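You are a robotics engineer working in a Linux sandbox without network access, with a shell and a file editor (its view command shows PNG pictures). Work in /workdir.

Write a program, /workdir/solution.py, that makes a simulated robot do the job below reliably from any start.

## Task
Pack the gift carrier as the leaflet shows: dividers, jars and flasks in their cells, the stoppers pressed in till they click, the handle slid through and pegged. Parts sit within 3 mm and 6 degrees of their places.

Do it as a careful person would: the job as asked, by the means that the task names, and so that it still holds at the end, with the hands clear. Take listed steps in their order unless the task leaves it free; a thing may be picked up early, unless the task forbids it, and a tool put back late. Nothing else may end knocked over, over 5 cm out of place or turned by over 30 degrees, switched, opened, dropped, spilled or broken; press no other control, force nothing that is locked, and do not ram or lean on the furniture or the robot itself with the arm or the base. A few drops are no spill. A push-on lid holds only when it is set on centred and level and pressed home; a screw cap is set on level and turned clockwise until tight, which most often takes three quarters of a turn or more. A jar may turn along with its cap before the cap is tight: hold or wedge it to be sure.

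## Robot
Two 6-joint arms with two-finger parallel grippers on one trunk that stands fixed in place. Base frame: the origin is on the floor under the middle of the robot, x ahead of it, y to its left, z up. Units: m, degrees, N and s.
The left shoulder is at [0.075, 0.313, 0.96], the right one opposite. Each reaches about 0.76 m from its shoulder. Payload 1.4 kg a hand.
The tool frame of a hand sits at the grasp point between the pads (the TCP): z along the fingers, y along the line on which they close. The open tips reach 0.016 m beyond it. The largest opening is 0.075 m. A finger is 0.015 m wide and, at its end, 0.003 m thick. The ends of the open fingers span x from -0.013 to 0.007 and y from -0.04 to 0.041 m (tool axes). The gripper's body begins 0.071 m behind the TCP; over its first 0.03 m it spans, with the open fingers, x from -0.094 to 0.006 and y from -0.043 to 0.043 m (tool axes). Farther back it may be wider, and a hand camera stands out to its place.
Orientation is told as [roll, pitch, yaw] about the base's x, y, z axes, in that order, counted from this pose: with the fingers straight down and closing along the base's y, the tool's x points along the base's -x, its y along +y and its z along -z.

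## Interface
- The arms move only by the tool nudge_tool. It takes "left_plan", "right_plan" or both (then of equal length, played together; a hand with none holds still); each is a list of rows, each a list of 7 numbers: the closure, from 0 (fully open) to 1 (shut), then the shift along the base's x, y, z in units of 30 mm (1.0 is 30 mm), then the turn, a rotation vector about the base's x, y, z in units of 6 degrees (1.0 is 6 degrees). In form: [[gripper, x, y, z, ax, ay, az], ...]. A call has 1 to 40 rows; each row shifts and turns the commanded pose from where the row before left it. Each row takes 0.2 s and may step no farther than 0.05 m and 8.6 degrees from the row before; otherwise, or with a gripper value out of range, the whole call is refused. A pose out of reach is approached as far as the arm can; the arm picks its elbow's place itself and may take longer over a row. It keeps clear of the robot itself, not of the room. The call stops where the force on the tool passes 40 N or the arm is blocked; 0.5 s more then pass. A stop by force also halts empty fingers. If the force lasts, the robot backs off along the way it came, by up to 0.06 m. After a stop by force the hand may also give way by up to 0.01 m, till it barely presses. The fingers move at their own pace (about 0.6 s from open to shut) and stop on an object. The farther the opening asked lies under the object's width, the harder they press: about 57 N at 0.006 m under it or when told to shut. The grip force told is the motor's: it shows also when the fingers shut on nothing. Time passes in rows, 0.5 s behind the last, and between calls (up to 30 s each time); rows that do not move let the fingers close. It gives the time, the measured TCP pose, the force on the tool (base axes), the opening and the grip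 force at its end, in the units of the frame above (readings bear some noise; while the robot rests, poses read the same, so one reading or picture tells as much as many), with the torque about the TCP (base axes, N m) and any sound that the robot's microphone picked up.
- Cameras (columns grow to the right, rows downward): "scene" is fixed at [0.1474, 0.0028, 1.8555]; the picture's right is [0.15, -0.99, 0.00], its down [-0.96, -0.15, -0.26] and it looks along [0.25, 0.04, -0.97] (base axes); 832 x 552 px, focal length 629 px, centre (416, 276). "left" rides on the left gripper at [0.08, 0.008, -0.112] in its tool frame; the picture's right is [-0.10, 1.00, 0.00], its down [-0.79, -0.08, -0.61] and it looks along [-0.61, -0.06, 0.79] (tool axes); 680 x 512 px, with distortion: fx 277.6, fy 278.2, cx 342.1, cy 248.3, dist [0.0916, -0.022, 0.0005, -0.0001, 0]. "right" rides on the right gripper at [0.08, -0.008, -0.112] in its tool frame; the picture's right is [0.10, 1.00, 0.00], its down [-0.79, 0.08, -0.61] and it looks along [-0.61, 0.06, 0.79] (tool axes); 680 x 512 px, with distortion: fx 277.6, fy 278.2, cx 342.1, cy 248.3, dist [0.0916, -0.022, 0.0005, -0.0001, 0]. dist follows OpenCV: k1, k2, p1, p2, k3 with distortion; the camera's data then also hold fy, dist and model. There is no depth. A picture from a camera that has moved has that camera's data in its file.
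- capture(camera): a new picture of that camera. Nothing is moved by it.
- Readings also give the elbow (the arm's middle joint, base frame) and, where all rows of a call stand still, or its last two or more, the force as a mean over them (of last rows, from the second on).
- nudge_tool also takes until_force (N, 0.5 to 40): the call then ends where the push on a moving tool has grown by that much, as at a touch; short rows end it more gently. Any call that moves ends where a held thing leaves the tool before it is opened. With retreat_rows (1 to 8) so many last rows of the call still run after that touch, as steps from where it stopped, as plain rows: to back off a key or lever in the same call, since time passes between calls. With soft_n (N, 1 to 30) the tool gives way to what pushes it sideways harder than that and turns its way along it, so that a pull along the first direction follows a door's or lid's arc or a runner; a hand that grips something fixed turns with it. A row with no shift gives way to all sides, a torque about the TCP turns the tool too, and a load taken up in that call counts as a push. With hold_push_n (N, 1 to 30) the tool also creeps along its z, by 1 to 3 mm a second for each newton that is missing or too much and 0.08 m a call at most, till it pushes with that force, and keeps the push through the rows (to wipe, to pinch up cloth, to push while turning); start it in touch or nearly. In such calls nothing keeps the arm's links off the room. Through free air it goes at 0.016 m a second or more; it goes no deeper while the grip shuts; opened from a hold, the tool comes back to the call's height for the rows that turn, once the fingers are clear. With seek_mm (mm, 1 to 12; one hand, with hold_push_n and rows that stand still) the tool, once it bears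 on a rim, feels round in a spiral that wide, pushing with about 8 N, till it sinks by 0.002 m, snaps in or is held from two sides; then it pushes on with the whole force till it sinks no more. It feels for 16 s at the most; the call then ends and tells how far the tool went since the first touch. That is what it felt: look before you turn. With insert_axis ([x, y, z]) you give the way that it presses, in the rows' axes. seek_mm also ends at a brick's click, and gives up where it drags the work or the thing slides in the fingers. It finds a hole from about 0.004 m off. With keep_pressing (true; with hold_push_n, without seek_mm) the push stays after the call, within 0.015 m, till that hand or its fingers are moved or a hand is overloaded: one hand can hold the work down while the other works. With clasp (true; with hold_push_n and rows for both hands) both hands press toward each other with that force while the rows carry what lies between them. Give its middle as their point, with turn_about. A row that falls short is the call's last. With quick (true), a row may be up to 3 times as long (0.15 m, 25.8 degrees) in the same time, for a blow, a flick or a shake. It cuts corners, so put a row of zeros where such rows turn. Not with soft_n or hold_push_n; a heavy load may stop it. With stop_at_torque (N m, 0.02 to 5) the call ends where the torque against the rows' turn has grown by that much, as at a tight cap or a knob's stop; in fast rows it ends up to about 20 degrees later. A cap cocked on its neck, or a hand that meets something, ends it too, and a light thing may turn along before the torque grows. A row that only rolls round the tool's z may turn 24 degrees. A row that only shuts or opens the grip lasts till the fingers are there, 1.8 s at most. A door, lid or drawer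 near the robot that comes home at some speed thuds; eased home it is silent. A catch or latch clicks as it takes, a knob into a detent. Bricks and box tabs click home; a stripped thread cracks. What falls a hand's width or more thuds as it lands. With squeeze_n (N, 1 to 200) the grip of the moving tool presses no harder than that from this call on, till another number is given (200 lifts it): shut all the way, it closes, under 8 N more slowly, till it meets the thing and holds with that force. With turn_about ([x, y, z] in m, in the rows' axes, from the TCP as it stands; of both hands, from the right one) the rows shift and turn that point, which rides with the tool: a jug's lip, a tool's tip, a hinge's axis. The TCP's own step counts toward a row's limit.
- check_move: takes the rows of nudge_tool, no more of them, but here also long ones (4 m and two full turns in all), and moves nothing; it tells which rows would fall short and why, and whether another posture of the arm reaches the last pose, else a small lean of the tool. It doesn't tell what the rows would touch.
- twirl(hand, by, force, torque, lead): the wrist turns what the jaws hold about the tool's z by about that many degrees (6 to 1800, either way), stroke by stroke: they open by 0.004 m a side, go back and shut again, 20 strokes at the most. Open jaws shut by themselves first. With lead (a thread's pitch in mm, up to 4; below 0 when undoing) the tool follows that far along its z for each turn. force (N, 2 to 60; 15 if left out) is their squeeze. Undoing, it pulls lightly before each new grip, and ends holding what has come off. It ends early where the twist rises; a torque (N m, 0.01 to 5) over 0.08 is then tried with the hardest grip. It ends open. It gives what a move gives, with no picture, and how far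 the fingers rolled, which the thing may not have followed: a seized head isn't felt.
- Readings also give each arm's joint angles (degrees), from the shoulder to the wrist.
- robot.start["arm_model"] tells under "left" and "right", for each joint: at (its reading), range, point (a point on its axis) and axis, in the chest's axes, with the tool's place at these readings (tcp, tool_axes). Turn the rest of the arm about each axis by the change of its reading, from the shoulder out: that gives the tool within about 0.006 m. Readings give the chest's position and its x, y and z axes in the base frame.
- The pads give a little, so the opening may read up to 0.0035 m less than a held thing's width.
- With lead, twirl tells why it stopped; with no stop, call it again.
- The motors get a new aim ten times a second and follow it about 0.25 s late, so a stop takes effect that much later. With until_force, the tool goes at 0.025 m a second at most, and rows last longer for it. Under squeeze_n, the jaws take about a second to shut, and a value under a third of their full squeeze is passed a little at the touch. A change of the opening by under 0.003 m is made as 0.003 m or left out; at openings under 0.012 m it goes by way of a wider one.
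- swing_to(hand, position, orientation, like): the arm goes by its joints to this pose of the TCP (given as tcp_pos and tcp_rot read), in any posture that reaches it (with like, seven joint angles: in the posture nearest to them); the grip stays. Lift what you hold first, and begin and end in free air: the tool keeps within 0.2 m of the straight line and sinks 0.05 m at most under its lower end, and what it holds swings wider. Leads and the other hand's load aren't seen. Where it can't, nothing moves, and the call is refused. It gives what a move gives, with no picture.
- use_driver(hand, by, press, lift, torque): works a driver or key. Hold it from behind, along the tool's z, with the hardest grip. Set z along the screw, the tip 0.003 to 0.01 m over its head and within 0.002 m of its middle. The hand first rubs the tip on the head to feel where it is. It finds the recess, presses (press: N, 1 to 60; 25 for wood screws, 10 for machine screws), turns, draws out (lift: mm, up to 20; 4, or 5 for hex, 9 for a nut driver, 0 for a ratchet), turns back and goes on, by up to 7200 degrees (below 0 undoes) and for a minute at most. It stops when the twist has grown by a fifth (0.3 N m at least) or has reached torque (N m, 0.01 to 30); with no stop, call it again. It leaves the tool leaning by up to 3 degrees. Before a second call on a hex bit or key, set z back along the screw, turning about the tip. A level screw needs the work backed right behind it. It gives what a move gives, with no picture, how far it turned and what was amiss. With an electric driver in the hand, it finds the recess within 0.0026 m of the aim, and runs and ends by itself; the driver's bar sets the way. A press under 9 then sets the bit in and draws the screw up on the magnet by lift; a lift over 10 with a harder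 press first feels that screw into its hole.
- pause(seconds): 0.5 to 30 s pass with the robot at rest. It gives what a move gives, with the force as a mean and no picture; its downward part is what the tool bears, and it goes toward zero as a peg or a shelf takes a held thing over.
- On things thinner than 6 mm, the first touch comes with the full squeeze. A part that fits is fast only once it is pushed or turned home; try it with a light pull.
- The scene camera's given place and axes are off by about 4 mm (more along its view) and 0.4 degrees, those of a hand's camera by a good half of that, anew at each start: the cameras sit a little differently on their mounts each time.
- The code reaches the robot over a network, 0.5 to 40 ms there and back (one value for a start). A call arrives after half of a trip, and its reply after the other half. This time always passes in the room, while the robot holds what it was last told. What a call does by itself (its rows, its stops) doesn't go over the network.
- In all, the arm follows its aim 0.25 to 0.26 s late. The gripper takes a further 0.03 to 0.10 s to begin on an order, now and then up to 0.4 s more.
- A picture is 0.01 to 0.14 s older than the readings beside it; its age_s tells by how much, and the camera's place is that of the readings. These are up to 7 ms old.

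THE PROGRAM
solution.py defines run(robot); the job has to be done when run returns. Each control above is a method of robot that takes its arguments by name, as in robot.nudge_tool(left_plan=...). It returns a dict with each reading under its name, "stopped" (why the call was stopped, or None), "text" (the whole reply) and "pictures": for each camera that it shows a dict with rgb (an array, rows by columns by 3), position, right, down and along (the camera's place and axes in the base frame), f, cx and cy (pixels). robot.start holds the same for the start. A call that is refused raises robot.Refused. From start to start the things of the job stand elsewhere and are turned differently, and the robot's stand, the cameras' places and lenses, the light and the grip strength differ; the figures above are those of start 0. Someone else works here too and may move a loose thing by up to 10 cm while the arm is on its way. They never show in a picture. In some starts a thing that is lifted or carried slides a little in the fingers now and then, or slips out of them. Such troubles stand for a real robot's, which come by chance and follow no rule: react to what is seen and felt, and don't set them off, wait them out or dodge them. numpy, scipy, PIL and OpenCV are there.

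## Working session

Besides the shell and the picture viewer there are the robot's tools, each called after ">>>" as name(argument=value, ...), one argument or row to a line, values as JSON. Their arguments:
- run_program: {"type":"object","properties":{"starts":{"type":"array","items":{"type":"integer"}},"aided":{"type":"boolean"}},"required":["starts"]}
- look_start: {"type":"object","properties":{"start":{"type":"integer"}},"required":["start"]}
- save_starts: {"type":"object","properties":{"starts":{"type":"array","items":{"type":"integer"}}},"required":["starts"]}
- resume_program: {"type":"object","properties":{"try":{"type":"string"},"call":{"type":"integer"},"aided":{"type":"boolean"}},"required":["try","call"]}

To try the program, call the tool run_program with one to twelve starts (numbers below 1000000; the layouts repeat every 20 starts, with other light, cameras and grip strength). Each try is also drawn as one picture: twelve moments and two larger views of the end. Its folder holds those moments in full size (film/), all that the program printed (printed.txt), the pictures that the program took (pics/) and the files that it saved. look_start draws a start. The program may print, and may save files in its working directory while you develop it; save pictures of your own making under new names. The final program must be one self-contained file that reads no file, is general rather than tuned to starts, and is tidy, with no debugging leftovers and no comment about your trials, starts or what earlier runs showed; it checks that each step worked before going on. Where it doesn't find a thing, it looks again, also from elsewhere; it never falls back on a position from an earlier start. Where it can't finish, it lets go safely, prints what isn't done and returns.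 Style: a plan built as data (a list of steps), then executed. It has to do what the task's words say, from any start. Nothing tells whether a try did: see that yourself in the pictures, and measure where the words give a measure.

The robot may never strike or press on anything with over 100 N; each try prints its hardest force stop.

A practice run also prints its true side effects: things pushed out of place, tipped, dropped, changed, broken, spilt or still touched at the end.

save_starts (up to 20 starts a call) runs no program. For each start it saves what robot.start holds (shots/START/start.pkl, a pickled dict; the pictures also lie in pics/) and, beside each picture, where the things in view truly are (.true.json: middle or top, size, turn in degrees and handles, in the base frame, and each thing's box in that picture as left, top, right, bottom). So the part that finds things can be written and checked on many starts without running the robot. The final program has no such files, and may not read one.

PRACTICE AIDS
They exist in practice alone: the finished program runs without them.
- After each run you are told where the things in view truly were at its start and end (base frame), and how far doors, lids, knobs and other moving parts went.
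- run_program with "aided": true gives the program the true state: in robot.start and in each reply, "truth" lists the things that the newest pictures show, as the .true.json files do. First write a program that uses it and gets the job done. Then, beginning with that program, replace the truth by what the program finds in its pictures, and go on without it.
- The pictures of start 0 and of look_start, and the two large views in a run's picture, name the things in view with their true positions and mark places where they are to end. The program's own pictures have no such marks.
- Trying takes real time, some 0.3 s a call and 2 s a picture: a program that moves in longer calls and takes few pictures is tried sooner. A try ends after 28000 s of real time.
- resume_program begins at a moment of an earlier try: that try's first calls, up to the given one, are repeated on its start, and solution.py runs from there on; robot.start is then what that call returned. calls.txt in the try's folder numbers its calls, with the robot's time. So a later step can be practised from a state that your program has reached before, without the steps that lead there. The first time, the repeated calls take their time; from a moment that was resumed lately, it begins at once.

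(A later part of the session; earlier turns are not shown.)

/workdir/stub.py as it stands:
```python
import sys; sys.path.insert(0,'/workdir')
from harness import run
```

>>> run_program(
  starts=[53,56,58,59],
)

```text
start 53: the program ran to its end; ended at 1040 s after 750 calls; force stops 0; side effects: none; picture: runs/034_start53/film.png
truly, at the start (base frame, m): gift carrier middle [0.431, 0.123, 0.846], turned -85.0 degrees; long card divider middle [0.549, -0.153, 0.798], turned -85.0 degrees; carrier handle middle [0.399, -0.165, 0.787], turned -85.0 degrees; small ajvar jar middle [0.395, 0.312, 0.818], turned 99.0 degrees; brandy flask middle [0.517, 0.538, 0.827], turned -143.0 degrees; small plum butter jar middle [0.418, 0.508, 0.818], turned -90.0 degrees; brandy flask middle [0.518, 0.42, 0.827], turned -90.0 degrees; small apricot jar middle [0.418, 0.42, 0.818], turned -90.0 degrees; brandy flask middle [0.518, 0.332, 0.827], turned -90.0 degrees; short card divider middle [0.499, -0.157, 0.798], turned -85.0 degrees; handle peg middle [0.337, -0.135, 0.792], turned -85.0 degrees; short card divider middle [0.451, -0.161, 0.798], turned -85.0 degrees; handle peg middle [0.449, -0.281, 0.777], turned -86.0 degrees; flask stopper middle [0.274, 0.542, 0.771], turned -163.0 degrees; flask stopper middle [0.341, 0.552, 0.783], turned -156.0 degrees; flask stopper middle [0.308, 0.384, 0.784], turned 50.0 degrees
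truly, at the end (base frame, m): gift carrier middle [0.362, 0.109, 0.846], turned -88.0 degrees; long card divider middle [0.363, 0.11, 0.794], turned -88.0 degrees; carrier handle middle [0.362, 0.11, 0.909], turned -88.0 degrees; small ajvar jar middle [0.328, 0.173, 0.814], turned -14.0 degrees; brandy flask middle [0.393, 0.175, 0.823], turned -16.0 degrees; small plum butter jar middle [0.331, 0.108, 0.814], turned -143.0 degrees; brandy flask middle [0.395, 0.11, 0.823], turned -133.0 degrees; small apricot jar middle [0.331, 0.045, 0.814], turned -154.0 degrees; brandy flask middle [0.396, 0.044, 0.823], turned -47.0 degrees; short card divider middle [0.364, 0.077, 0.794], turned -178.0 degrees; handle peg middle [0.359, 0.227, 0.914], turned -114.0 degrees; short card divider middle [0.362, 0.142, 0.794], turned -178.0 degrees; handle peg middle [0.365, -0.005, 0.914], turned 178.0 degrees; flask stopper middle [0.393, 0.175, 0.883], turned -34.0 degrees; flask stopper middle [0.395, 0.11, 0.883], turned 126.0 degrees; flask stopper middle [0.396, 0.044, 0.883], turned 68.0 degrees
The carrier is packed.

start 56: the program ran to its end; ended at 1146 s after 827 calls; force stops 0; side effects: none; picture: runs/034_start56/film.png
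truly, at the start (base frame, m): gift carrier middle [0.437, 0.033, 0.846], turned -102.0 degrees; long card divider middle [0.547, -0.256, 0.798], turned -94.0 degrees; carrier handle middle [0.397, -0.246, 0.787], turned -94.0 degrees; small ajvar jar middle [0.418, 0.282, 0.818], turned -90.0 degrees; brandy flask middle [0.518, 0.458, 0.827], turned -90.0 degrees; small plum butter jar middle [0.437, 0.49, 0.818], turned -55.0 degrees; brandy flask middle [0.518, 0.37, 0.827], turned -90.0 degrees; small apricot jar middle [0.399, 0.379, 0.818], turned -177.0 degrees; brandy flask middle [0.518, 0.282, 0.827], turned -90.0 degrees; short card divider middle [0.497, -0.253, 0.798], turned -94.0 degrees; handle peg middle [0.358, -0.338, 0.777], turned -35.0 degrees; short card divider middle [0.449, -0.25, 0.798], turned -94.0 degrees; handle peg middle [0.419, -0.331, 0.777], turned -2.0 degrees; flask stopper middle [0.299, 0.451, 0.783], turned 55.0 degrees; flask stopper middle [0.333, 0.37, 0.784], turned -90.0 degrees; flask stopper middle [0.333, 0.282, 0.784], turned -90.0 degrees
truly, at the end (base frame, m): gift carrier middle [0.376, 0.033, 0.846], turned -91.0 degrees; long card divider middle [0.376, 0.033, 0.794], turned -91.0 degrees; carrier handle middle [0.377, 0.033, 0.909], turned -91.0 degrees; small ajvar jar middle [0.345, 0.097, 0.814], turned 155.0 degrees; brandy flask middle [0.409, -0.031, 0.823], turned 131.0 degrees; small plum butter jar middle [0.345, 0.034, 0.814], turned 155.0 degrees; brandy flask middle [0.409, 0.033, 0.823], turned -145.0 degrees; small apricot jar middle [0.343, -0.031, 0.814], turned 117.0 degrees; brandy flask middle [0.411, 0.098, 0.823], turned -132.0 degrees; short card divider middle [0.376, 0.001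, 0.794], turned 179.0 degrees; handle peg middle [0.379, 0.149, 0.914], turned -169.0 degrees; short card divider middle [0.377, 0.066, 0.794], turned 179.0 degrees; handle peg middle [0.376, -0.083, 0.914], turned -175.0 degrees; flask stopper middle [0.409, -0.031, 0.883], turned -71.0 degrees; flask stopper middle [0.409, 0.033, 0.883], turned 3.0 degrees; flask stopper middle [0.411, 0.098, 0.883], turned 174.0 degrees
The carrier is packed.

start 58: the program ran to its end; ended at 1170 s after 863 calls; force stops 0; side effects: none; picture: runs/034_start58/film.png
truly, at the start (base frame, m): gift carrier middle [0.434, 0.046, 0.846], turned -88.0 degrees; long card divider middle [0.543, -0.221, 0.798], turned -91.0 degrees; carrier handle middle [0.393, -0.217, 0.787], turned -91.0 degrees; small ajvar jar middle [0.442, 0.289, 0.818], turned -73.0 degrees; brandy flask middle [0.525, 0.49, 0.827], turned -96.0 degrees; small plum butter jar middle [0.405, 0.483, 0.818], turned 160.0 degrees; brandy flask middle [0.524, 0.364, 0.827], turned -93.0 degrees; small apricot jar middle [0.424, 0.369, 0.818], turned -93.0 degrees; brandy flask middle [0.52, 0.276, 0.827], turned -93.0 degrees; short card divider middle [0.493, -0.22, 0.798], turned -91.0 degrees; handle peg middle [0.312, -0.283, 0.792], turned -154.0 degrees; short card divider middle [0.445, -0.219, 0.798], turned -91.0 degrees; handle peg middle [0.452, -0.334, 0.777], turned -51.0 degrees; flask stopper middle [0.341, 0.248, 0.783], turned -176.0 degrees; flask stopper middle [0.339, 0.373, 0.784], turned -93.0 degrees; flask stopper middle [0.337, 0.507, 0.783], turned 43.0 degrees
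truly, at the end (base frame, m): gift carrier middle [0.37, 0.054, 0.846], turned -90.0 degrees; long card divider middle [0.37, 0.054, 0.794], turned -90.0 degrees; carrier handle middle [0.37, 0.055, 0.909], turned -90.0 degrees; small ajvar jar middle [0.338, 0.12, 0.814], turned 162.0 degrees; brandy flask middle [0.402, 0.118, 0.823], turned -174.0 degrees; small plum butter jar middle [0.338, 0.055, 0.814], turned 118.0 degrees; brandy flask middle [0.402, 0.053, 0.823], turned -147.0 degrees; small apricot jar middle [0.338, -0.011, 0.814], turned -159.0 degrees; brandy flask middle [0.401, -0.012, 0.823], turned 147.0 degrees; short card divider middle [0.37, 0.021, 0.794], turned -180.0 degrees; handle peg middle [0.371, 0.171, 0.914], turned -126.0 degrees; short card divider middle [0.37, 0.087, 0.794], turned 180.0 degrees; handle peg middle [0.371, -0.062, 0.914], turned -142.0 degrees; flask stopper middle [0.402, 0.118, 0.883], turned -132.0 degrees; flask stopper middle [0.402, 0.053, 0.883], turned 150.0 degrees; flask stopper middle [0.401, -0.012, 0.883], turned -94.0 degrees
The carrier is packed.

start 59: the program ran to its end; ended at 1272 s after 919 calls; force stops 0; side effects: none; picture: runs/034_start59/film.png
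truly, at the start (base frame, m): gift carrier middle [0.518, -0.023, 0.846], turned -88.0 degrees; long card divider middle [0.591, -0.301, 0.798], turned -92.0 degrees; carrier handle middle [0.441, -0.295, 0.787], turned -92.0 degrees; small ajvar jar middle [0.463, 0.181, 0.818], turned -87.0 degrees; brandy flask middle [0.549, 0.379, 0.827], turned -81.0 degrees; small plum butter jar middle [0.439, 0.387, 0.818], turned 21.0 degrees; brandy flask middle [0.558, 0.274, 0.827], turned -87.0 degrees; small apricot jar middle [0.477, 0.276, 0.818], turned -89.0 degrees; brandy flask middle [0.544, 0.153, 0.827], turned -55.0 degrees; short card divider middle [0.541, -0.299, 0.798], turned -92.0 degrees; handle peg middle [0.399, -0.366, 0.777], turned 110.0 degrees; short card divider middle [0.493, -0.297, 0.798], turned -92.0 degrees; handle peg middle [0.555, -0.4, 0.777], turned -147.0 degrees; flask stopper middle [0.351, 0.193, 0.784], turned 89.0 degrees; flask stopper middle [0.395, 0.312, 0.784], turned 158.0 degrees; flask stopper middle [0.61, 0.401, 0.773], turned -141.0 degrees
truly, at the end (base frame, m): gift carrier middle [0.41, -0.007, 0.846], turned -91.0 degrees; long card divider middle [0.411, -0.007, 0.794], turned -91.0 degrees; carrier handle middle [0.411, -0.008, 0.909], turned -91.0 degrees; small ajvar jar middle [0.379, 0.059, 0.814], turned 170.0 degrees; brandy flask middle [0.444, -0.008, 0.823], turned -137.0 degrees; small plum butter jar middle [0.379, -0.005, 0.814], turned -11.0 degrees; brandy flask middle [0.444, 0.057, 0.823], turned -142.0 degrees; small apricot jar middle [0.377, -0.069, 0.814], turned -144.0 degrees; brandy flask middle [0.442, -0.073, 0.823], turned -147.0 degrees; short card divider middle [0.41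, -0.039, 0.794], turned 179.0 degrees; handle peg middle [0.414, 0.108, 0.914], turned -28.0 degrees; short card divider middle [0.411, 0.026, 0.794], turned 179.0 degrees; handle peg middle [0.409, -0.124, 0.914], turned 180.0 degrees; flask stopper middle [0.442, -0.073, 0.883], turned 9.0 degrees; flask stopper middle [0.444, -0.008, 0.883], turned 115.0 degrees; flask stopper middle [0.444, 0.057, 0.883], turned -179.0 degrees
truly, parts that move: coffee mill crank turns from 0 (shut) to 360 (open) degrees: 0 at the start, 0 to 0 on the way, 0 at the end
Trying again: the right hand is held up
The carrier is packed.
```

```bash
cd /workdir && ls runs/034_start53 | head -30; ls runs/034_start53/film runs/034_start53/pics | head -30; tail -3 runs/034_start53/calls.txt; cat runs/034_start59/printed.txt
```

```text
calls.txt
film
film.png
pics
printed.txt
solution.py
runs/034_start53/film:
00_0s.png
01_50s.png
02_97s.png
03_160s.png
04_221s.png
05_308s.png
06_428s.png
07_587s.png
08_803s.png
09_892s.png
10_934s.png
11_1040s.png

runs/034_start53/pics:
000_left.json
000_left.png
000_right.json
000_right.png
000_scene.json
000_scene.png
005_left.json
005_left.png
007_left.json
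007_left.png
009_left.json
009_left.png
012_left.json
012_left.png
015_left.json
748 1031.8 s capture
749 1035.6 s nudge_tool
750 1039.7 s nudge_tool
Trying again: the right hand is held up
The carrier is packed.
```

View /workdir/runs/034_start59/film.png

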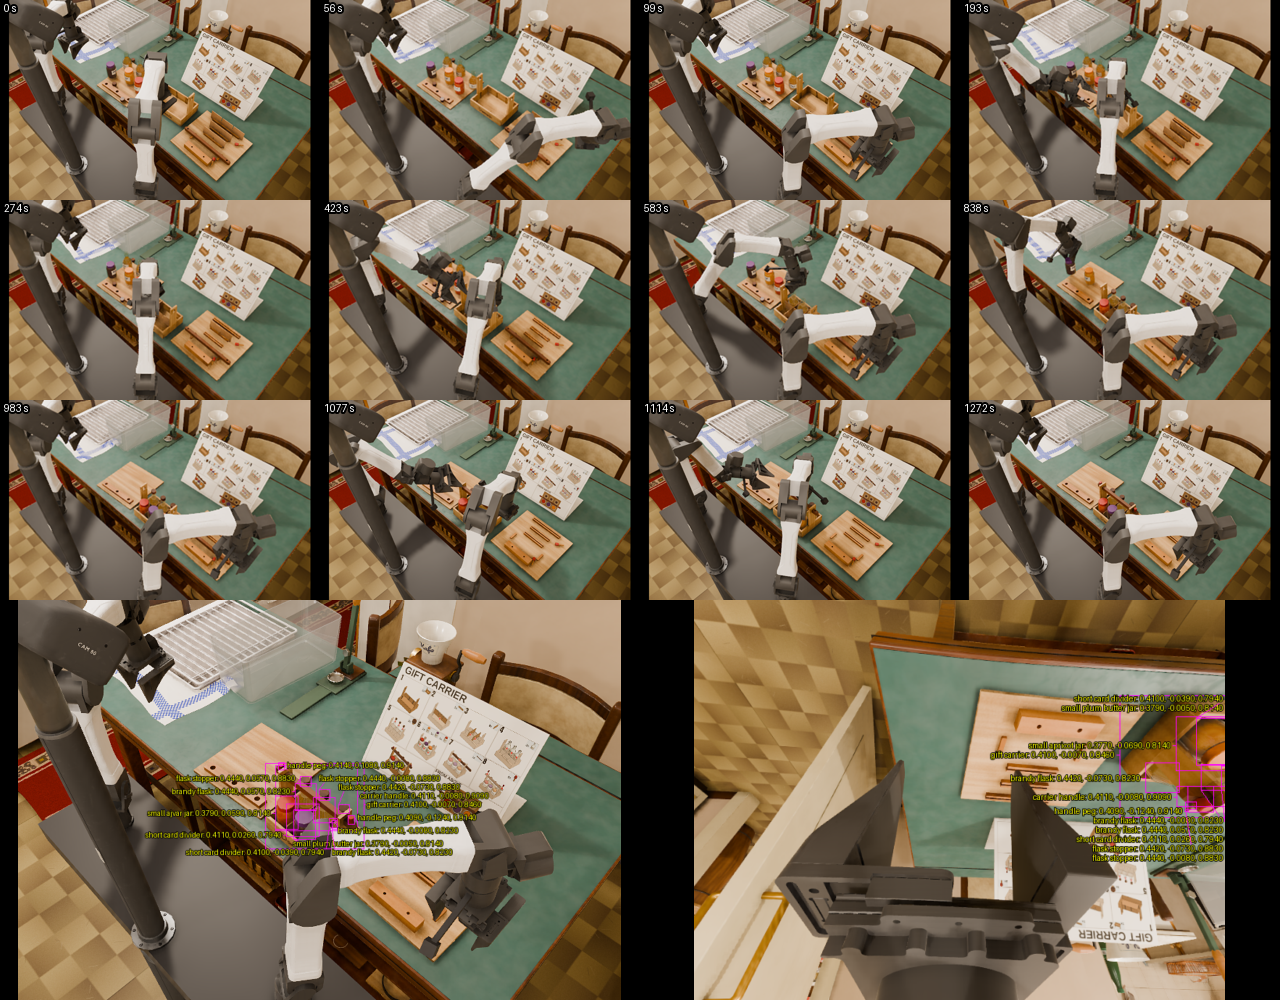

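```bash
cd /workdir && cp sol.py fallback1.py && cp stub.py solution.py && cat cfg.json && cat src/m_skill.py
```

```text
{"troubles":8}
# ---------------------------------------------------------------- handling things

LEAD_IN = 24 * MM


def strides(start, end, longest):
    """Distances from start down to end, in strides that grow shorter towards the end."""
    marks, stride = [end], 4 * MM
    while marks[-1] + 1.3 * stride < start:
        marks.append(marks[-1] + stride)
        stride = min(stride + (len(marks) > 3) * 3 * MM, longest)
    return marks[::-1]


def pick(rig, arm, thing, grip, hold):
    """Looks at a thing from close by and takes hold of it; a card's edges are felt for on the ground and held lightly."""
    kind, width = thing.kind, thing.kind.widths[grip]
    edgewise = kind.tint is CARD and width > 10 * MM
    on_thing = inverse(thing.T) @ hold.T @ kind.grips[grip]
    before, near = thing.T, backed(thing.T @ on_thing, BACK_OFF)
    views = look_aside(rig, arm, thing, near)
    arm.travel(arm.chain.solve(near), min(width + 2 * hold.play, OPEN))
    locate(rig, thing, views + [rig.look(arm.side)], lift=3 if rig.holder else 0.7)
    if norm(step_to(before @ on_thing, thing.T @ on_thing) / np.repeat([20 * MM, 15 * DEG], 3)) > 1:
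        raise NoWay(f"the {kind.name} lies otherwise than it did")
    arm.refuge = arm.T
    arm.creep([backed(thing.T @ on_thing, distance * MM) for distance in [43, 33, 24, 16, 9, 4, 0] + [-3] * int(edgewise)])
    arm.squeeze = LIGHT_SQUEEZE if edgewise else FULL_SQUEEZE
    arm.open_to(0)
    if not arm.grasps(width):
        arm.open_to(min(width + 2 * hold.play, OPEN))
        raise Lost(f"the fingers missed the {kind.name}")
    thing.T = thing.T @ on_thing @ inverse(kind.grips[grip])
    arm.held, arm.failures = thing, 0
    arm.grip = arm.seat = inverse(kind.grips[grip])
    thing.step = thing.host = None


def take(rig, thing, way_out, goal):
    """Takes hold of a thing for the first leg of its way to a goal; gives the arm and where that leg ends."""
    arm, grip, hold, stand = first_leg(rig, thing, way_out, goal)
    alike = norm(step_to(thing.kind.grips, thing.kind.grips[grip]) / np.repeat([20 * MM, 30 * DEG], 3))
    rig.park(rig.other(arm))
    try:
        pick(rig, arm, thing, grip, hold)
    except Trouble:
        thing.handicap[list(SIDES).index(arm.side)] += 2 * np.exp(-alike ** 2)
        raise
    return arm, stand


def let_go(arm, play):
    arm.held, arm.refuge, arm.squeeze = None, None, FULL_SQUEEZE
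    arm.open_to(min(arm.opening + 2 * play + 1 * MM, OPEN))
    arm.line(backed(arm.goal, BACK_OFF), rest=2)


def best_hold(rig, arm, stand):
    for daring in (0, 3 * MM):
        hold = holds(rig, arm, arm.held, stand, inverse(arm.grip)[None], np.array([arm.opening]), daring)[0]
        if np.isfinite(hold.cost):
            break
    return hold


def hover(rig, arm, stand):
    hold = best_hold(rig, arm, stand)
    if not np.isfinite(hold.cost):
        raise NoWay(f"the {arm.held.kind.name} cannot be set down as it lies in the hand")
    arm.travel(arm.chain.solve(stand.lift(hold.T, arm.side) @ hold.T @ inverse(arm.grip)))
    arm.refuge = arm.T
    return hold


def put_down(rig, arm, stand):
    thing = arm.held
    hold = hover(rig, arm, stand)
    with contextlib.suppress(Lost):
        gauge(rig, arm, [rig.look(arm.side)])
    tool, middle = hold.T @ inverse(arm.grip), carry(arm.grip, thing.kind.middle[None])[0]
    try:
        arm.creep([moved(tool, height * MM * EZ) for height in (24, 15, 8, 3)], middle)
        arm.creep([moved(tool, -1 * MM * EZ)], middle, 1 * MM, 0)
    except Blocked:
        arm.relax()
    let_go(arm, hold.play)
    rig.table.put(thing, hold.T)
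    locate(rig, thing, [rig.look(arm.side), *look_aside(rig, arm, thing, arm.T)])


def set_aside(rig, arm):
    """Puts the held thing down wherever that is easiest."""
    rig.park(rig.other(arm))
    stands = [(toll + best_hold(rig, arm, stand).cost, stand) for stand, toll in stopovers(rig, arm.held)]
    if not stands:
        raise NoWay(f"there is no room for the {arm.held.kind.name}")
    put_down(rig, arm, min(stands, key=lambda each: each[0])[1])


def fetch(rig, thing, way_out, goal):
    """Takes a thing in a grip in which it can be brought to its goal, putting it down on the way if need be."""
    for _ in range(4):
        arm, stand = take(rig, thing, way_out, goal)
        lifted = moved(arm.goal, way_out)
        expect(arm.relax() or arm.line(lifted), f"lifting the {thing.kind.name}")
        if stand is goal:
            return arm
        put_down(rig, arm, stand)
    raise NoWay(f"no good grip on the {thing.kind.name}")


def hand_over(rig, giver, goal):
    """Passes a card on to the other hand, for the one that holds it cannot bring it to its goal."""
    thing, taker = giver.held, rig.other(giver)
    q, grip, twin = meeting(rig, giver, goal)
    giver.travel(q)
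    pick(rig, taker, thing, grip, Hold(thing.T @ twin, 9 * MM, 0))
    let_go(giver, 9 * MM)
    rig.park(giver)
    return taker


def watch(rig, arm, focus, ahead):
    """Has the other hand's camera look at some points, from beyond the poses `ahead` of the busy arm."""
    watcher = rig.other(arm)
    busy = sum((arm.solids(q) for q in arm.chain.solve(ahead) if np.isfinite(q).all()), arm.solids(arm.q))
    screens = rig.table.screens(arm.held) + arm.solids(arm.chain.solve(ahead[0]))
    watcher.travel(vantage(rig, watcher, focus, ahead[0][:3, 1], rig.surroundings() + busy, screens), OPEN)


class Insertion:
    """Brings a held thing from the far end of a stand's way to its seat; distances are counted back from there."""

    def __init__(self, rig, arm, step, stand):
        self.rig, self.arm, self.step, self.thing = rig, arm, step, arm.held
        self.hold, self.swing, self.grip = hover(rig, arm, stand), stand.swing, arm.grip
        kind, R = step.kind, stand.T[:3, :3].T @ self.hold.T[:3, :3]
        self.twin, self.out = pose(R, kind.middle - R @ kind.middle), rig.table.carrier.T[:3, :3] @ unit(step.way)
        self.short, self.at = (self.hold.T @ inverse(self.twin) - stand.T)[:3, 3] @ self.out, norm(stand.way)
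        depth = kind.skin @ self.hold.T[:3, :3].T @ self.out
        self.front, self.tip = kind.skin[depth < depth.min() + 25 * MM], kind.skin[depth < depth.min() + 1 * MM].mean(axis=0)

    def place(self, distance):
        return moved(self.step.place(self.rig.table) @ self.twin, self.out * distance)

    def tool(self, distance):
        return self.place(distance) @ inverse(self.arm.grip)

    @property
    def point(self):
        """The thing's tip in the tool's frame."""
        return carry(self.arm.grip, self.tip[None])[0]

    def offset(self):
        """How far the thing's tip is from its seat along the way, and how far it is off the way."""
        miss = (carry(self.thing.T, self.tip[None]) - carry(self.place(0), self.tip[None]))[0]
        return miss @ self.out, norm(np.cross(miss, self.out))

    def advance(self, end, give=0.0):
        """Steers by the thing's tip; a bar is steered by where it passes the first window, and turned about that."""
        for distance in strides(self.at, end, 14 * MM):
            inside = self.step.narrows[0] - distance
            if self.thing.shape is HANDLE and inside > 0:
                self.arm.creep([self.tool(distance)], self.point + inside * self.out @ self.tool(0)[:3, :3], 0.5 * MM, 0.5)
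            else:
                self.arm.creep([self.tool(distance)], self.point, give, 0 if give else 0.3)
        self.at = end

    def watch(self):
        ahead = np.array([self.tool(self.at), self.tool((self.at + self.short) / 2), self.tool(self.short),
                          backed(self.tool(self.short), BACK_OFF)])
        watch(self.rig, self.arm, carry(self.place(self.at - 10 * MM), self.front), ahead)

    def look(self):
        """Views from both hands, in which the carrier and the host are measured. A bar is also seen from above."""
        rig, arm = self.rig, self.arm
        views = [rig.look(name) for name in [arm.side, rig.other(arm).side] + ["scene"] * (self.thing.shape is HANDLE)]
        anchor(rig, views)
        if self.step.on:
            locate(rig, self.step.host(rig.table), views, 1.5 if self.thing.clicked else 0.7, 0.3, 0.2)
        return views

    def check(self):
        gauge(self.rig, self.arm, self.look())
        if angle_between(self.grip[:3, 2], self.arm.grip[:3, 2]) > 9 * DEG:
            raise NoWay(f"the {self.step.kind.name} has swung in the hand")

    def swing_in(self):
        hinge = pose(p=self.place(self.at)[:3, 3])
        turns = [hinge @ pose(turn(EZ * angle * DEG * SIDES[self.arm.side])) @ inverse(hinge) for angle in (23, 16, 11, 7, 3, 0)]
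        self.arm.creep([each @ self.tool(self.at) for each in turns], self.point)
        self.check()

    def pass_through(self, narrow):
        """Stops just before a narrow place, and goes on if the tip is in line with it; else it draws back and tries anew."""
        for _ in range(6):
            try:
                self.advance(max(narrow + 3 * MM, -0.7 * MM))
                if self.offset()[1] < self.step.within:
                    return self.advance(max(narrow - 7 * MM, self.short - 1 * MM), 1 * MM)
            except Blocked:
                self.arm.relax()
            self.at = narrow + LEAD_IN
            expect(self.arm.line(self.tool(self.at), rest=2), f"drawing back the {self.step.kind.name}")
            self.check()
        raise Blocked(f"the {self.step.kind.name} does not go in")

    def lower(self):
        """Sets the thing down; a vessel is raised and set down anew till it lands in the middle of its cell."""
        for left in range(6, 0, -1):
            along, aside = self.offset()
            if abs(along - self.short) > 1.3 * MM:
                self.advance(self.short - 0.7 * MM, 1 * MM)
            elif self.thing.kind.filled and aside > 0.9 * MM and left > 1:
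                self.arm.line(self.tool(9 * MM), rest=0)
                self.arm.creep([self.tool(height * MM) for height in (5.5, 2.5, -0.5)], self.point)

    def lodge(self):
        self.advance(1.5 * MM, 1 * MM)

    def release(self):
        let_go(self.arm, self.hold.play)
        self.rig.table.put(self.thing, self.place(0))

    def press(self):
        """Pushes with the shut fingertips on the thing's top, so that what it sits in can rock but is not dragged."""
        rig, arm, tool = self.rig, self.arm, self.tool(0)
        edge = np.array([0.5 - np.clip(60 * tool[2, 0], -5.5, 5.5), 0, 15.5]) * MM
        point = carry(arm.grip @ inverse(arm.seat), edge[None])[0]
        home = moved(tool, (carry(self.place(0), 2 * self.thing.kind.middle[None]) - carry(tool, point[None]))[0])
        arm.refuge = arm.T
        arm.open_to(0)
        arm.line(moved(home, 27 * MM * self.out))
        with contextlib.suppress(Blocked):
            arm.creep([moved(home, height * MM * self.out) for height in (20, 14, 9, 5)], point)
        arm.press(moved(home, 1 * MM * self.out), point, -self.out)
        self.thing.clicked = rig.snapped
        arm.line(moved(home, 20 * MM * self.out), arm.refuge, rest=2)

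    def inspect(self):
        rig, thing = self.rig, self.thing
        if thing.clicked:
            self.step.claim(rig.table, thing)
        views = self.look()
        if not thing.clicked:
            locate(rig, thing, views, 1.5, 3, 1)
            self.step.claim(rig.table, thing)

    def centre(self):
        self.advance(0, 1 * MM)
        self.check()
        for _ in range(6):
            if abs(self.offset()[0]) > 0.8 * MM:
                self.arm.lead = self.arm.lead - np.r_[0.7 * self.offset()[0] * self.out, 0, 0, 0]
                self.arm.line(self.tool(0), rest=0)

    def perform(self):
        rig, step = self.rig, self.step
        rig.snapped = False
        self.watch()
        self.check()
        if self.swing:
            self.swing_in()
        for narrow in [narrow for narrow in step.narrows if narrow + LEAD_IN < self.at + 1 * MM]:
            if self.at > narrow + LEAD_IN + 1 * MM:
                self.advance(narrow + LEAD_IN, 1 * MM)
                if step.kind.shape is HANDLE:
                    self.watch()
                self.check()
            self.pass_through(narrow)
        for action in step.ending:
            action(self)
        self.inspect()
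        rig.park(rig.other(self.arm))
```

>>> run_program(
  starts=[42,45,46,48,49,50,51,52],
  aided=true,
)

```text
start 42: the program ran to its end; ended at 1370 s after 1008 calls; force stops 0; side effects: none; picture: runs/035_start42/film.png
truly, at the start (base frame, m): gift carrier middle [0.406, 0.036, 0.846], turned -66.0 degrees; long card divider middle [0.554, -0.296, 0.798], turned -96.0 degrees; carrier handle middle [0.405, -0.279, 0.787], turned -96.0 degrees; small ajvar jar middle [0.411, 0.211, 0.818], turned 5.0 degrees; brandy flask middle [0.551, 0.53, 0.787], turned -178.0 degrees; small plum butter jar middle [0.418, 0.408, 0.818], turned -90.0 degrees; brandy flask middle [0.516, 0.356, 0.827], turned 144.0 degrees; small apricot jar middle [0.406, 0.321, 0.818], turned 0.0 degrees; brandy flask middle [0.507, 0.209, 0.827], turned 99.0 degrees; short card divider middle [0.505, -0.29, 0.798], turned -96.0 degrees; handle peg middle [0.319, -0.388, 0.777], turned 177.0 degrees; short card divider middle [0.457, -0.285, 0.798], turned -96.0 degrees; handle peg middle [0.475, -0.38, 0.777], turned 53.0 degrees; flask stopper middle [0.36, 0.421, 0.784], turned 15.0 degrees; flask stopper middle [0.284, 0.369, 0.772], turned 70.0 degrees; flask stopper middle [0.482, 0.425, 0.783], turned -141.0 degrees
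truly, at the end (base frame, m): gift carrier middle [0.37, 0.013, 0.846], turned -89.0 degrees; long card divider middle [0.37, 0.014, 0.794], turned -89.0 degrees; carrier handle middle [0.37, 0.014, 0.909], turned -89.0 degrees; small ajvar jar middle [0.336, 0.077, 0.814], turned -97.0 degrees; brandy flask middle [0.4, 0.078, 0.823], turned 106.0 degrees; small plum butter jar middle [0.338, 0.013, 0.814], turned -106.0 degrees; brandy flask middle [0.404, 0.014, 0.823], turned 91.0 degrees; small apricot jar middle [0.339, -0.052, 0.814], turned -52.0 degrees; brandy flask middle [0.403, -0.053, 0.823], turned 11.0 degrees; short card divider middle [0.37, -0.019, 0.794], turned -179.0 degrees; handle peg middle [0.366, 0.13, 0.914], turned -53.0 degrees; short card divider middle [0.369, 0.046, 0.794], turned -179.0 degrees; handle peg middle [0.372, -0.101, 0.914], turned -175.0 degrees; flask stopper middle [0.403, -0.053, 0.883], turned -52.0 degrees; flask stopper middle [0.404, 0.014, 0.883], turned -99.0 degrees; flask stopper middle [0.4, 0.078, 0.883], turned 153.0 degrees
2@182 the right hand is held up creep<advance<lower
5@391 refit mine -2.0 2.0 0.2 | true -2.5 0.7 -0.0 tilt 0
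10@697 refit mine -0.4 -1.9 0.3 | true 0.3 -1.5 0.5 tilt 0
11@747 the apricot jar has swung in the hand check
10@789 refit mine -3.9 1.9 -0.2 | true -2.6 1.5 0.5 tilt 0
12@852 the right hand is held up creep<advance
true 1.1 0.8 0.9 1.6 1.6 1.5 1.7 1.6 1.5 0.7 1.0 0.9 1.0 2.3 2.0
undone [] calls 1008 real 1397

start 45: the program ran to its end; ended at 1346 s after 1001 calls; force stops 0; side effects: none; picture: runs/035_start45/film.png
truly, at the start (base frame, m): gift carrier middle [0.491, -0.052, 0.846], turned -102.0 degrees; long card divider middle [0.604, -0.368, 0.798], turned -96.0 degrees; carrier handle middle [0.453, -0.414, 0.786], turned 88.0 degrees; small ajvar jar middle [0.468, 0.132, 0.818], turned -90.0 degrees; brandy flask middle [0.552, 0.324, 0.827], turned 42.0 degrees; small plum butter jar middle [0.468, 0.308, 0.818], turned -90.0 degrees; brandy flask middle [0.568, 0.22, 0.827], turned -90.0 degrees; small apricot jar middle [0.468, 0.22, 0.818], turned -90.0 degrees; brandy flask middle [0.568, 0.132, 0.827], turned -90.0 degrees; short card divider middle [0.554, -0.362, 0.798], turned -96.0 degrees; handle peg middle [0.392, -0.462, 0.777], turned 30.0 degrees; short card divider middle [0.507, -0.357, 0.798], turned -96.0 degrees; handle peg middle [0.537, -0.448, 0.777], turned -8.0 degrees; flask stopper middle [0.36, 0.283, 0.784], turned -137.0 degrees; flask stopper middle [0.354, 0.195, 0.783], turned 89.0 degrees; flask stopper middle [0.364, 0.089, 0.783], turned 174.0 degrees
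truly, at the end (base frame, m): gift carrier middle [0.402, -0.06, 0.846], turned -90.0 degrees; carrier handle middle [0.403, -0.06, 0.909], turned 90.0 degrees; small ajvar jar middle [0.371, 0.005, 0.814], turned -178.0 degrees; brandy flask middle [0.435, -0.126, 0.823], turned -63.0 degrees; small plum butter jar middle [0.371, -0.061, 0.814], turned -119.0 degrees; brandy flask middle [0.436, -0.061, 0.823], turned -120.0 degrees; small apricot jar middle [0.37, -0.124, 0.814], turned -117.0 degrees; brandy flask middle [0.435, 0.004, 0.823], turned -108.0 degrees; short card divider middle [0.402, -0.092, 0.794], turned 0.0 degrees; handle peg middle [0.402, 0.056, 0.914], turned 175.0 degrees; short card divider middle [0.402, -0.027, 0.794], turned 0.0 degrees; handle peg middle [0.404, -0.176, 0.914], turned -178.0 degrees; flask stopper middle [0.436, -0.061, 0.883], turned 169.0 degrees; flask stopper middle [0.435, 0.004, 0.883], turned 109.0 degrees; divider board middle [0.499, -0.355, 0.778], turned -97.0 degrees; preserves board middle [0.483, 0.22, 0.771], turned -90.0 degrees
5@377 refit mine -1.9 0.4 0.1 | true -2.1 0.5 -0.0 tilt 0
11@671 the left arm was stopped on its way: row 7 (left hand): the travel<hover<__init__
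11@777 refit mine -1.9 -1.0 0.5 | true -1.1 0.5 0.5 tilt 0
12@895 refit mine -2.2 0.0 -0.8 | true -2.0 0.0 -1.0 tilt 0
true 0.5 0.7 0.7 1.0 1.8 1.2 1.1 1.8 1.2 1.7 1.8 1.3 1.0 0.3 1.8
undone [] calls 1001 real 1337

start 46: the program ran to its end; ended at 1083 s after 728 calls; force stops 0; side effects: gc jar red is still touched; picture: runs/035_start46/film.png
truly, at the start (base frame, m): gift carrier middle [0.426, 0.081, 0.846], turned -76.0 degrees; long card divider middle [0.547, -0.198, 0.798], turned -88.0 degrees; carrier handle middle [0.397, -0.202, 0.787], turned -88.0 degrees; small ajvar jar middle [0.436, 0.267, 0.818], turned 15.0 degrees; brandy flask middle [0.521, 0.59, 0.787], turned 2.0 degrees; small plum butter jar middle [0.428, 0.573, 0.788], turned 2.0 degrees; brandy flask middle [0.518, 0.37, 0.827], turned -90.0 degrees; small apricot jar middle [0.418, 0.37, 0.818], turned -90.0 degrees; brandy flask middle [0.518, 0.282, 0.827], turned -90.0 degrees; short card divider middle [0.497, -0.199, 0.798], turned -88.0 degrees; handle peg middle [0.364, -0.295, 0.777], turned -108.0 degrees; short card divider middle [0.449, -0.201, 0.798], turned -88.0 degrees; handle peg middle [0.334, -0.319, 0.777], turned 17.0 degrees; flask stopper middle [0.362, 0.447, 0.783], turned -125.0 degrees; flask stopper middle [0.333, 0.37, 0.784], turned -90.0 degrees; flask stopper middle [0.333, 0.187, 0.773], turned -60.0 degrees
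truly, at the end (base frame, m): gift carrier middle [0.371, 0.058, 0.846], turned -88.0 degrees; long card divider middle [0.37, 0.058, 0.794], turned -88.0 degrees; carrier handle middle [0.397, -0.202, 0.787], turned -88.0 degrees; small ajvar jar middle [0.332, 0.122, 0.892], turned -122.0 degrees; brandy flask middle [0.4, 0.122, 0.823], turned -75.0 degrees; brandy flask middle [0.403, 0.059, 0.823], turned -142.0 degrees; small apricot jar middle [0.418, 0.37, 0.818], turned -90.0 degrees; brandy flask middle [0.404, -0.005, 0.823], turned 158.0 degrees; short card divider middle [0.372, 0.025, 0.794], turned -178.0 degrees; handle peg middle [0.363, -0.297, 0.777], turned -108.0 degrees; short card divider middle [0.369, 0.09, 0.794], turned -178.0 degrees; handle peg middle [0.332, -0.32, 0.777], turned 18.0 degrees; flask stopper middle [0.403, 0.059, 0.883], turned -153.0 degrees; flask stopper middle [0.404, -0.005, 0.883], turned 104.0 degrees; flask stopper middle [0.4, 0.122, 0.883], turned 43.0 degrees; preserves board middle [0.433, 0.37, 0.771], turned -90.0 degrees
5@375 refit mine -2.3 0.7 0.3 | true -3.0 -0.1 -0.0 tilt 0
9@598 drawing back the ajvar jar: out of reach pass_through
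-2@619 the right arm was stopped on its way: out of reach travel<travel<travel<tour
-2@640 the right arm was stopped on its way: out of reach travel<travel<travel<tour
-2@661 the right arm was stopped on its way: out of reach travel<travel<travel<tour
-2@682 the right arm was stopped on its way: out of reach travel<travel<travel<tour
-2@703 the right arm was stopped on its way: out of reach travel<travel<travel<tour
-2@724 the right arm was stopped on its way: out of reach travel<travel<travel<tour
undone [9, 10, 11, 12, 13, 14] calls 728 real 1170

start 48: the program ran to its end; ended at 1302 s after 938 calls; force stops 0; side effects: none; picture: runs/035_start48/film.png
truly, at the start (base frame, m): gift carrier middle [0.465, 0.037, 0.846], turned -116.0 degrees; long card divider middle [0.603, -0.276, 0.798], turned -95.0 degrees; carrier handle middle [0.453, -0.262, 0.787], turned -95.0 degrees; small ajvar jar middle [0.474, 0.244, 0.818], turned 162.0 degrees; brandy flask middle [0.552, 0.408, 0.827], turned 159.0 degrees; small plum butter jar middle [0.468, 0.408, 0.818], turned -90.0 degrees; brandy flask middle [0.568, 0.32, 0.827], turned -90.0 degrees; small apricot jar middle [0.468, 0.32, 0.818], turned -90.0 degrees; brandy flask middle [0.568, 0.232, 0.827], turned -90.0 degrees; short card divider middle [0.553, -0.271, 0.798], turned -95.0 degrees; handle peg middle [0.377, -0.348, 0.777], turned -15.0 degrees; short card divider middle [0.505, -0.267, 0.798], turned -95.0 degrees; handle peg middle [0.552, -0.367, 0.777], turned -146.0 degrees; flask stopper middle [0.34, 0.26, 0.773], turned 114.0 degrees; flask stopper middle [0.381, 0.463, 0.773], turned 140.0 degrees; flask stopper middle [0.349, 0.362, 0.783], turned -114.0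 degrees
truly, at the end (base frame, m): gift carrier middle [0.401, 0.038, 0.846], turned -92.0 degrees; long card divider middle [0.401, 0.038, 0.794], turned -92.0 degrees; carrier handle middle [0.401, 0.039, 0.909], turned -92.0 degrees; small ajvar jar middle [0.372, 0.103, 0.814], turned 58.0 degrees; brandy flask middle [0.436, 0.102, 0.823], turned -127.0 degrees; small plum butter jar middle [0.369, 0.04, 0.814], turned -134.0 degrees; brandy flask middle [0.431, -0.03, 0.823], turned 169.0 degrees; small apricot jar middle [0.365, -0.025, 0.814], turned -146.0 degrees; brandy flask middle [0.434, 0.036, 0.823], turned -110.0 degrees; short card divider middle [0.4, 0.006, 0.794], turned 178.0 degrees; handle peg middle [0.406, 0.155, 0.914], turned -157.0 degrees; short card divider middle [0.402, 0.07, 0.794], turned 178.0 degrees; handle peg middle [0.397, -0.077, 0.914], turned 169.0 degrees; flask stopper middle [0.431, -0.03, 0.883], turned 34.0 degrees; flask stopper middle [0.436, 0.102, 0.883], turned 73.0 degrees; flask stopper middle [0.434, 0.036, 0.883], turned -158.0 degrees
3@215 the left arm was stopped on its way: row 6 (left hand): the travel<hover<__init__
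12@751 the right hand is held up creep<advance
12@768 the right hand is held up creep<advance
12@836 refit mine -2.1 0.2 -0.9 | true -2.0 -0.1 -1.0 tilt 0
true 0.5 0.7 0.7 1.8 0.9 0.4 1.9 1.0 0.3 1.6 1.1 1.5 1.0 1.3 1.0
undone [] calls 938 real 1336

start 49: the program ran to its end; ended at 1165 s after 877 calls; force stops 0; side effects: none; picture: runs/035_start49/film.png
truly, at the start (base frame, m): gift carrier middle [0.445, 0.043, 0.846], turned -89.0 degrees; long card divider middle [0.55, -0.25, 0.798], turned -90.0 degrees; carrier handle middle [0.4, -0.251, 0.787], turned -90.0 degrees; small ajvar jar middle [0.44, 0.241, 0.818], turned -80.0 degrees; brandy flask middle [0.475, 0.452, 0.827], turned 62.0 degrees; small plum butter jar middle [0.378, 0.533, 0.788], turned 5.0 degrees; brandy flask middle [0.518, 0.32, 0.827], turned -90.0 degrees; small apricot jar middle [0.418, 0.32, 0.818], turned -90.0 degrees; brandy flask middle [0.518, 0.232, 0.827], turned -90.0 degrees; short card divider middle [0.5, -0.25, 0.798], turned -90.0 degrees; handle peg middle [0.46, -0.363, 0.777], turned 20.0 degrees; short card divider middle [0.452, -0.251, 0.798], turned -90.0 degrees; handle peg middle [0.324, -0.38, 0.777], turned 123.0 degrees; flask stopper middle [0.291, 0.459, 0.773], turned 36.0 degrees; flask stopper middle [0.307, 0.295, 0.784], turned -28.0 degrees; flask stopper middle [0.357, 0.296, 0.784], turned 103.0 degrees
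truly, at the end (base frame, m): gift carrier middle [0.375, 0.024, 0.846], turned -89.0 degrees; long card divider middle [0.376, 0.024, 0.794], turned -89.0 degrees; carrier handle middle [0.375, 0.026, 0.909], turned -89.0 degrees; small ajvar jar middle [0.342, 0.089, 0.814], turned 166.0 degrees; brandy flask middle [0.41, -0.041, 0.823], turned -74.0 degrees; small plum butter jar middle [0.344, 0.024, 0.814], turned -116.0 degrees; brandy flask middle [0.406, 0.089, 0.823], turned -131.0 degrees; small apricot jar middle [0.344, -0.04, 0.814], turned -132.0 degrees; brandy flask middle [0.41, 0.024, 0.823], turned -119.0 degrees; short card divider middle [0.376, -0.008, 0.794], turned -179.0 degrees; handle peg middle [0.376, -0.09, 0.914], turned 178.0 degrees; short card divider middle [0.375, 0.057, 0.794], turned -179.0 degrees; handle peg middle [0.374, 0.142, 0.914], turned 137.0 degrees; flask stopper middle [0.41, -0.041, 0.883], turned -101.0 degrees; flask stopper middle [0.41, 0.024, 0.883], turned -82.0 degrees; flask stopper middle [0.406, 0.089, 0.883], turned 73.0 degrees
11@703 refit mine -2.1 1.1 0.3 | true -2.6 1.4 0.5 tilt 0
true 1.1 1.0 0.8 1.3 2.6 0.6 1.4 2.6 0.7 1.3 1.8 1.8 2.0 2.5 2.4
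undone [] calls 877 real 1201

start 50: the program ran to its end; ended at 1135 s after 839 calls; force stops 0; side effects: none; picture: runs/035_start50/film.png
truly, at the start (base frame, m): gift carrier middle [0.425, 0.036, 0.846], turned -93.0 degrees; long card divider middle [0.492, -0.233, 0.798], turned -85.0 degrees; carrier handle middle [0.343, -0.247, 0.787], turned -85.0 degrees; small ajvar jar middle [0.368, 0.232, 0.818], turned -90.0 degrees; brandy flask middle [0.457, 0.42, 0.827], turned -92.0 degrees; small plum butter jar middle [0.37, 0.446, 0.818], turned 111.0 degrees; brandy flask middle [0.468, 0.32, 0.827], turned -90.0 degrees; small apricot jar middle [0.358, 0.315, 0.818], turned 64.0 degrees; brandy flask middle [0.473, 0.204, 0.827], turned 86.0 degrees; short card divider middle [0.443, -0.238, 0.798], turned -85.0 degrees; handle peg middle [0.309, -0.24, 0.777], turned -166.0 degrees; short card divider middle [0.395, -0.242, 0.798], turned -85.0 degrees; handle peg middle [0.308, -0.363, 0.777], turned -157.0 degrees; flask stopper middle [0.256, 0.219, 0.784], turned -61.0 degrees; flask stopper middle [0.225, 0.304, 0.771], turned -59.0 degrees; flask stopper middle [0.264, 0.465, 0.773], turned 37.0 degrees
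truly, at the end (base frame, m): gift carrier middle [0.368, 0.035, 0.846], turned -90.0 degrees; carrier handle middle [0.367, 0.035, 0.909], turned -91.0 degrees; small ajvar jar middle [0.335, 0.099, 0.814], turned 167.0 degrees; brandy flask middle [0.401, -0.031, 0.823], turned 153.0 degrees; small plum butter jar middle [0.335, 0.034, 0.814], turned 66.0 degrees; brandy flask middle [0.4, 0.035, 0.823], turned -133.0 degrees; small apricot jar middle [0.334, -0.029, 0.814], turned 9.0 degrees; brandy flask middle [0.4, 0.1, 0.823], turned 55.0 degrees; short card divider middle [0.368, 0.002, 0.794], turned 179.0 degrees; handle peg middle [0.369, 0.152, 0.914], turned -47.0 degrees; short card divider middle [0.368, 0.068, 0.794], turned 180.0 degrees; flask stopper middle [0.401, -0.031, 0.883], turned 148.0 degrees; flask stopper middle [0.4, 0.1, 0.883], turned 177.0 degrees; flask stopper middle [0.4, 0.035, 0.883], turned -41.0 degrees; preserves board middle [0.383, 0.32, 0.771], turned -90.0 degrees; divider board middle [0.383, -0.243, 0.778], turned -85.0 degrees
10@578 refit mine -2.6 -1.7 0.2 | true -2.1 -1.5 0.5 tilt 0
true 0.5 0.8 0.8 1.2 0.6 1.1 1.3 0.6 1.1 1.7 1.4 1.3 1.0 1.0 1.4
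undone [] calls 839 real 1185

start 51: the program ran to its end; ended at 1592 s after 997 calls; force stops 0; side effects: none; picture: runs/035_start51/film.png
truly, at the start (base frame, m): gift carrier middle [0.432, -0.081, 0.846], turned -100.0 degrees; long card divider middle [0.558, -0.368, 0.798], turned -92.0 degrees; carrier handle middle [0.408, -0.363, 0.787], turned -92.0 degrees; small ajvar jar middle [0.414, 0.127, 0.818], turned -93.0 degrees; brandy flask middle [0.523, 0.297, 0.827], turned -93.0 degrees; small plum butter jar middle [0.44, 0.344, 0.818], turned -27.0 degrees; brandy flask middle [0.511, 0.193, 0.827], turned 62.0 degrees; small apricot jar middle [0.419, 0.214, 0.818], turned -93.0 degrees; brandy flask middle [0.499, 0.091, 0.827], turned 52.0 degrees; short card divider middle [0.508, -0.367, 0.798], turned -92.0 degrees; handle peg middle [0.331, -0.452, 0.777], turned -55.0 degrees; short card divider middle [0.46, -0.365, 0.798], turned -92.0 degrees; handle peg middle [0.369, -0.49, 0.777], turned -15.0 degrees; flask stopper middle [0.306, 0.314, 0.783], turned -101.0 degrees; flask stopper middle [0.334, 0.219, 0.784], turned -93.0 degrees; flask stopper middle [0.329, 0.131, 0.784], turned -93.0 degrees
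truly, at the end (base frame, m): gift carrier middle [0.379, -0.061, 0.846], turned -90.0 degrees; long card divider middle [0.379, -0.061, 0.794], turned -90.0 degrees; carrier handle middle [0.408, -0.363, 0.787], turned -92.0 degrees; small ajvar jar middle [0.347, 0.003, 0.814], turned 177.0 degrees; brandy flask middle [0.411, 0.003, 0.823], turned -170.0 degrees; small plum butter jar middle [0.347, -0.062, 0.814], turned -74.0 degrees; brandy flask middle [0.413, -0.061, 0.823], turned 32.0 degrees; small apricot jar middle [0.56, -0.002, 0.788], turned -125.0 degrees; brandy flask middle [0.413, -0.128, 0.823], turned -25.0 degrees; short card divider middle [0.379, -0.093, 0.794], turned 0.0 degrees; handle peg middle [0.33, -0.45, 0.777], turned -55.0 degrees; short card divider middle [0.379, -0.029, 0.794], turned 0.0 degrees; handle peg middle [0.369, -0.49, 0.777], turned -15.0 degrees; flask stopper middle [0.413, -0.128, 0.883], turned -118.0 degrees; flask stopper middle [0.411, 0.003, 0.883], turned -78.0 degrees; flask stopper middle [0.413, -0.061, 0.883], turned -114.0 degrees
5@329 lifting the flask: row 6 (left hand): the held thing left t fetch
5@431 refit mine 1.9 0.6 -0.4 | true 1.9 -0.5 -0.0 tilt 0
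11@750 the left arm was stopped on its way: row 11 (left hand): th travel<hover<__init__
11@801 no apricot jar is in sight next_part
11@850 no apricot jar is in sight next_part
11@899 no apricot jar is in sight next_part
11@948 no apricot jar is in sight next_part
11@997 no apricot jar is in sight next_part
undone [11, 12, 13, 14] calls 997 real 1619

start 52: the program ran to its end; ended at 1408 s after 978 calls; force stops 0; side effects: none; picture: runs/035_start52/film.png
truly, at the start (base frame, m): gift carrier middle [0.432, 0.008, 0.846], turned -101.0 degrees; long card divider middle [0.543, -0.265, 0.798], turned -90.0 degrees; carrier handle middle [0.393, -0.265, 0.787], turned -90.0 degrees; small ajvar jar middle [0.401, 0.248, 0.818], turned -88.0 degrees; brandy flask middle [0.509, 0.43, 0.827], turned 147.0 degrees; small plum butter jar middle [0.409, 0.441, 0.818], turned -108.0 degrees; brandy flask middle [0.514, 0.328, 0.827], turned -86.0 degrees; small apricot jar middle [0.414, 0.322, 0.818], turned -86.0 degrees; brandy flask middle [0.501, 0.206, 0.827], turned -61.0 degrees; short card divider middle [0.493, -0.265, 0.798], turned -90.0 degrees; handle peg middle [0.35, -0.397, 0.777], turned -11.0 degrees; short card divider middle [0.445, -0.265, 0.798], turned -90.0 degrees; handle peg middle [0.309, -0.382, 0.777], turned -58.0 degrees; flask stopper middle [0.294, 0.121, 0.773], turned -115.0 degrees; flask stopper middle [0.329, 0.317, 0.784], turned -86.0 degrees; flask stopper middle [0.334, 0.229, 0.784], turned -86.0 degrees
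truly, at the end (base frame, m): gift carrier middle [0.364, -0.01, 0.846], turned -90.0 degrees; carrier handle middle [0.363, -0.01, 0.909], turned -90.0 degrees; small ajvar jar middle [0.331, 0.054, 0.814], turned 167.0 degrees; brandy flask middle [0.397, -0.011, 0.823], turned 93.0 degrees; small plum butter jar middle [0.331, -0.01, 0.814], turned 146.0 degrees; brandy flask middle [0.396, 0.054, 0.823], turned -129.0 degrees; small apricot jar middle [0.331, -0.076, 0.814], turned -105.0 degrees; brandy flask middle [0.396, -0.077, 0.823], turned -163.0 degrees; handle peg middle [0.363, 0.106, 0.914], turned -71.0 degrees; short card divider middle [0.364, 0.023, 0.794], turned 180.0 degrees; handle peg middle [0.362, -0.125, 0.914], turned -169.0 degrees; flask stopper middle [0.396, 0.054, 0.883], turned -10.0 degrees; flask stopper middle [0.396, -0.077, 0.883], turned 113.0 degrees; flask stopper middle [0.397, -0.011, 0.883], turned -55.0 degrees; preserves board middle [0.429, 0.323, 0.771], turned -86.0 degrees; divider board middle [0.434, -0.265, 0.778], turned -90.0 degrees
8@444 the left hand is held up creep<pick<take<fetch
8@522 the stopper is not where it was best_fit<locate<put_down<fetch
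10@712 refit mine -2.1 -1.2 0.2 | true -2.1 -0.5 0.5 tilt 0
11@791 refit mine -2.8 -2.7 0.5 | true -3.1 -3.5 0.5 tilt 0
true 0.5 0.8 0.8 1.6 0.8 1.2 1.7 0.9 1.3 1.6 0.7 1.3 1.0 2.0 1.5
undone [] calls 978 real 1439
```

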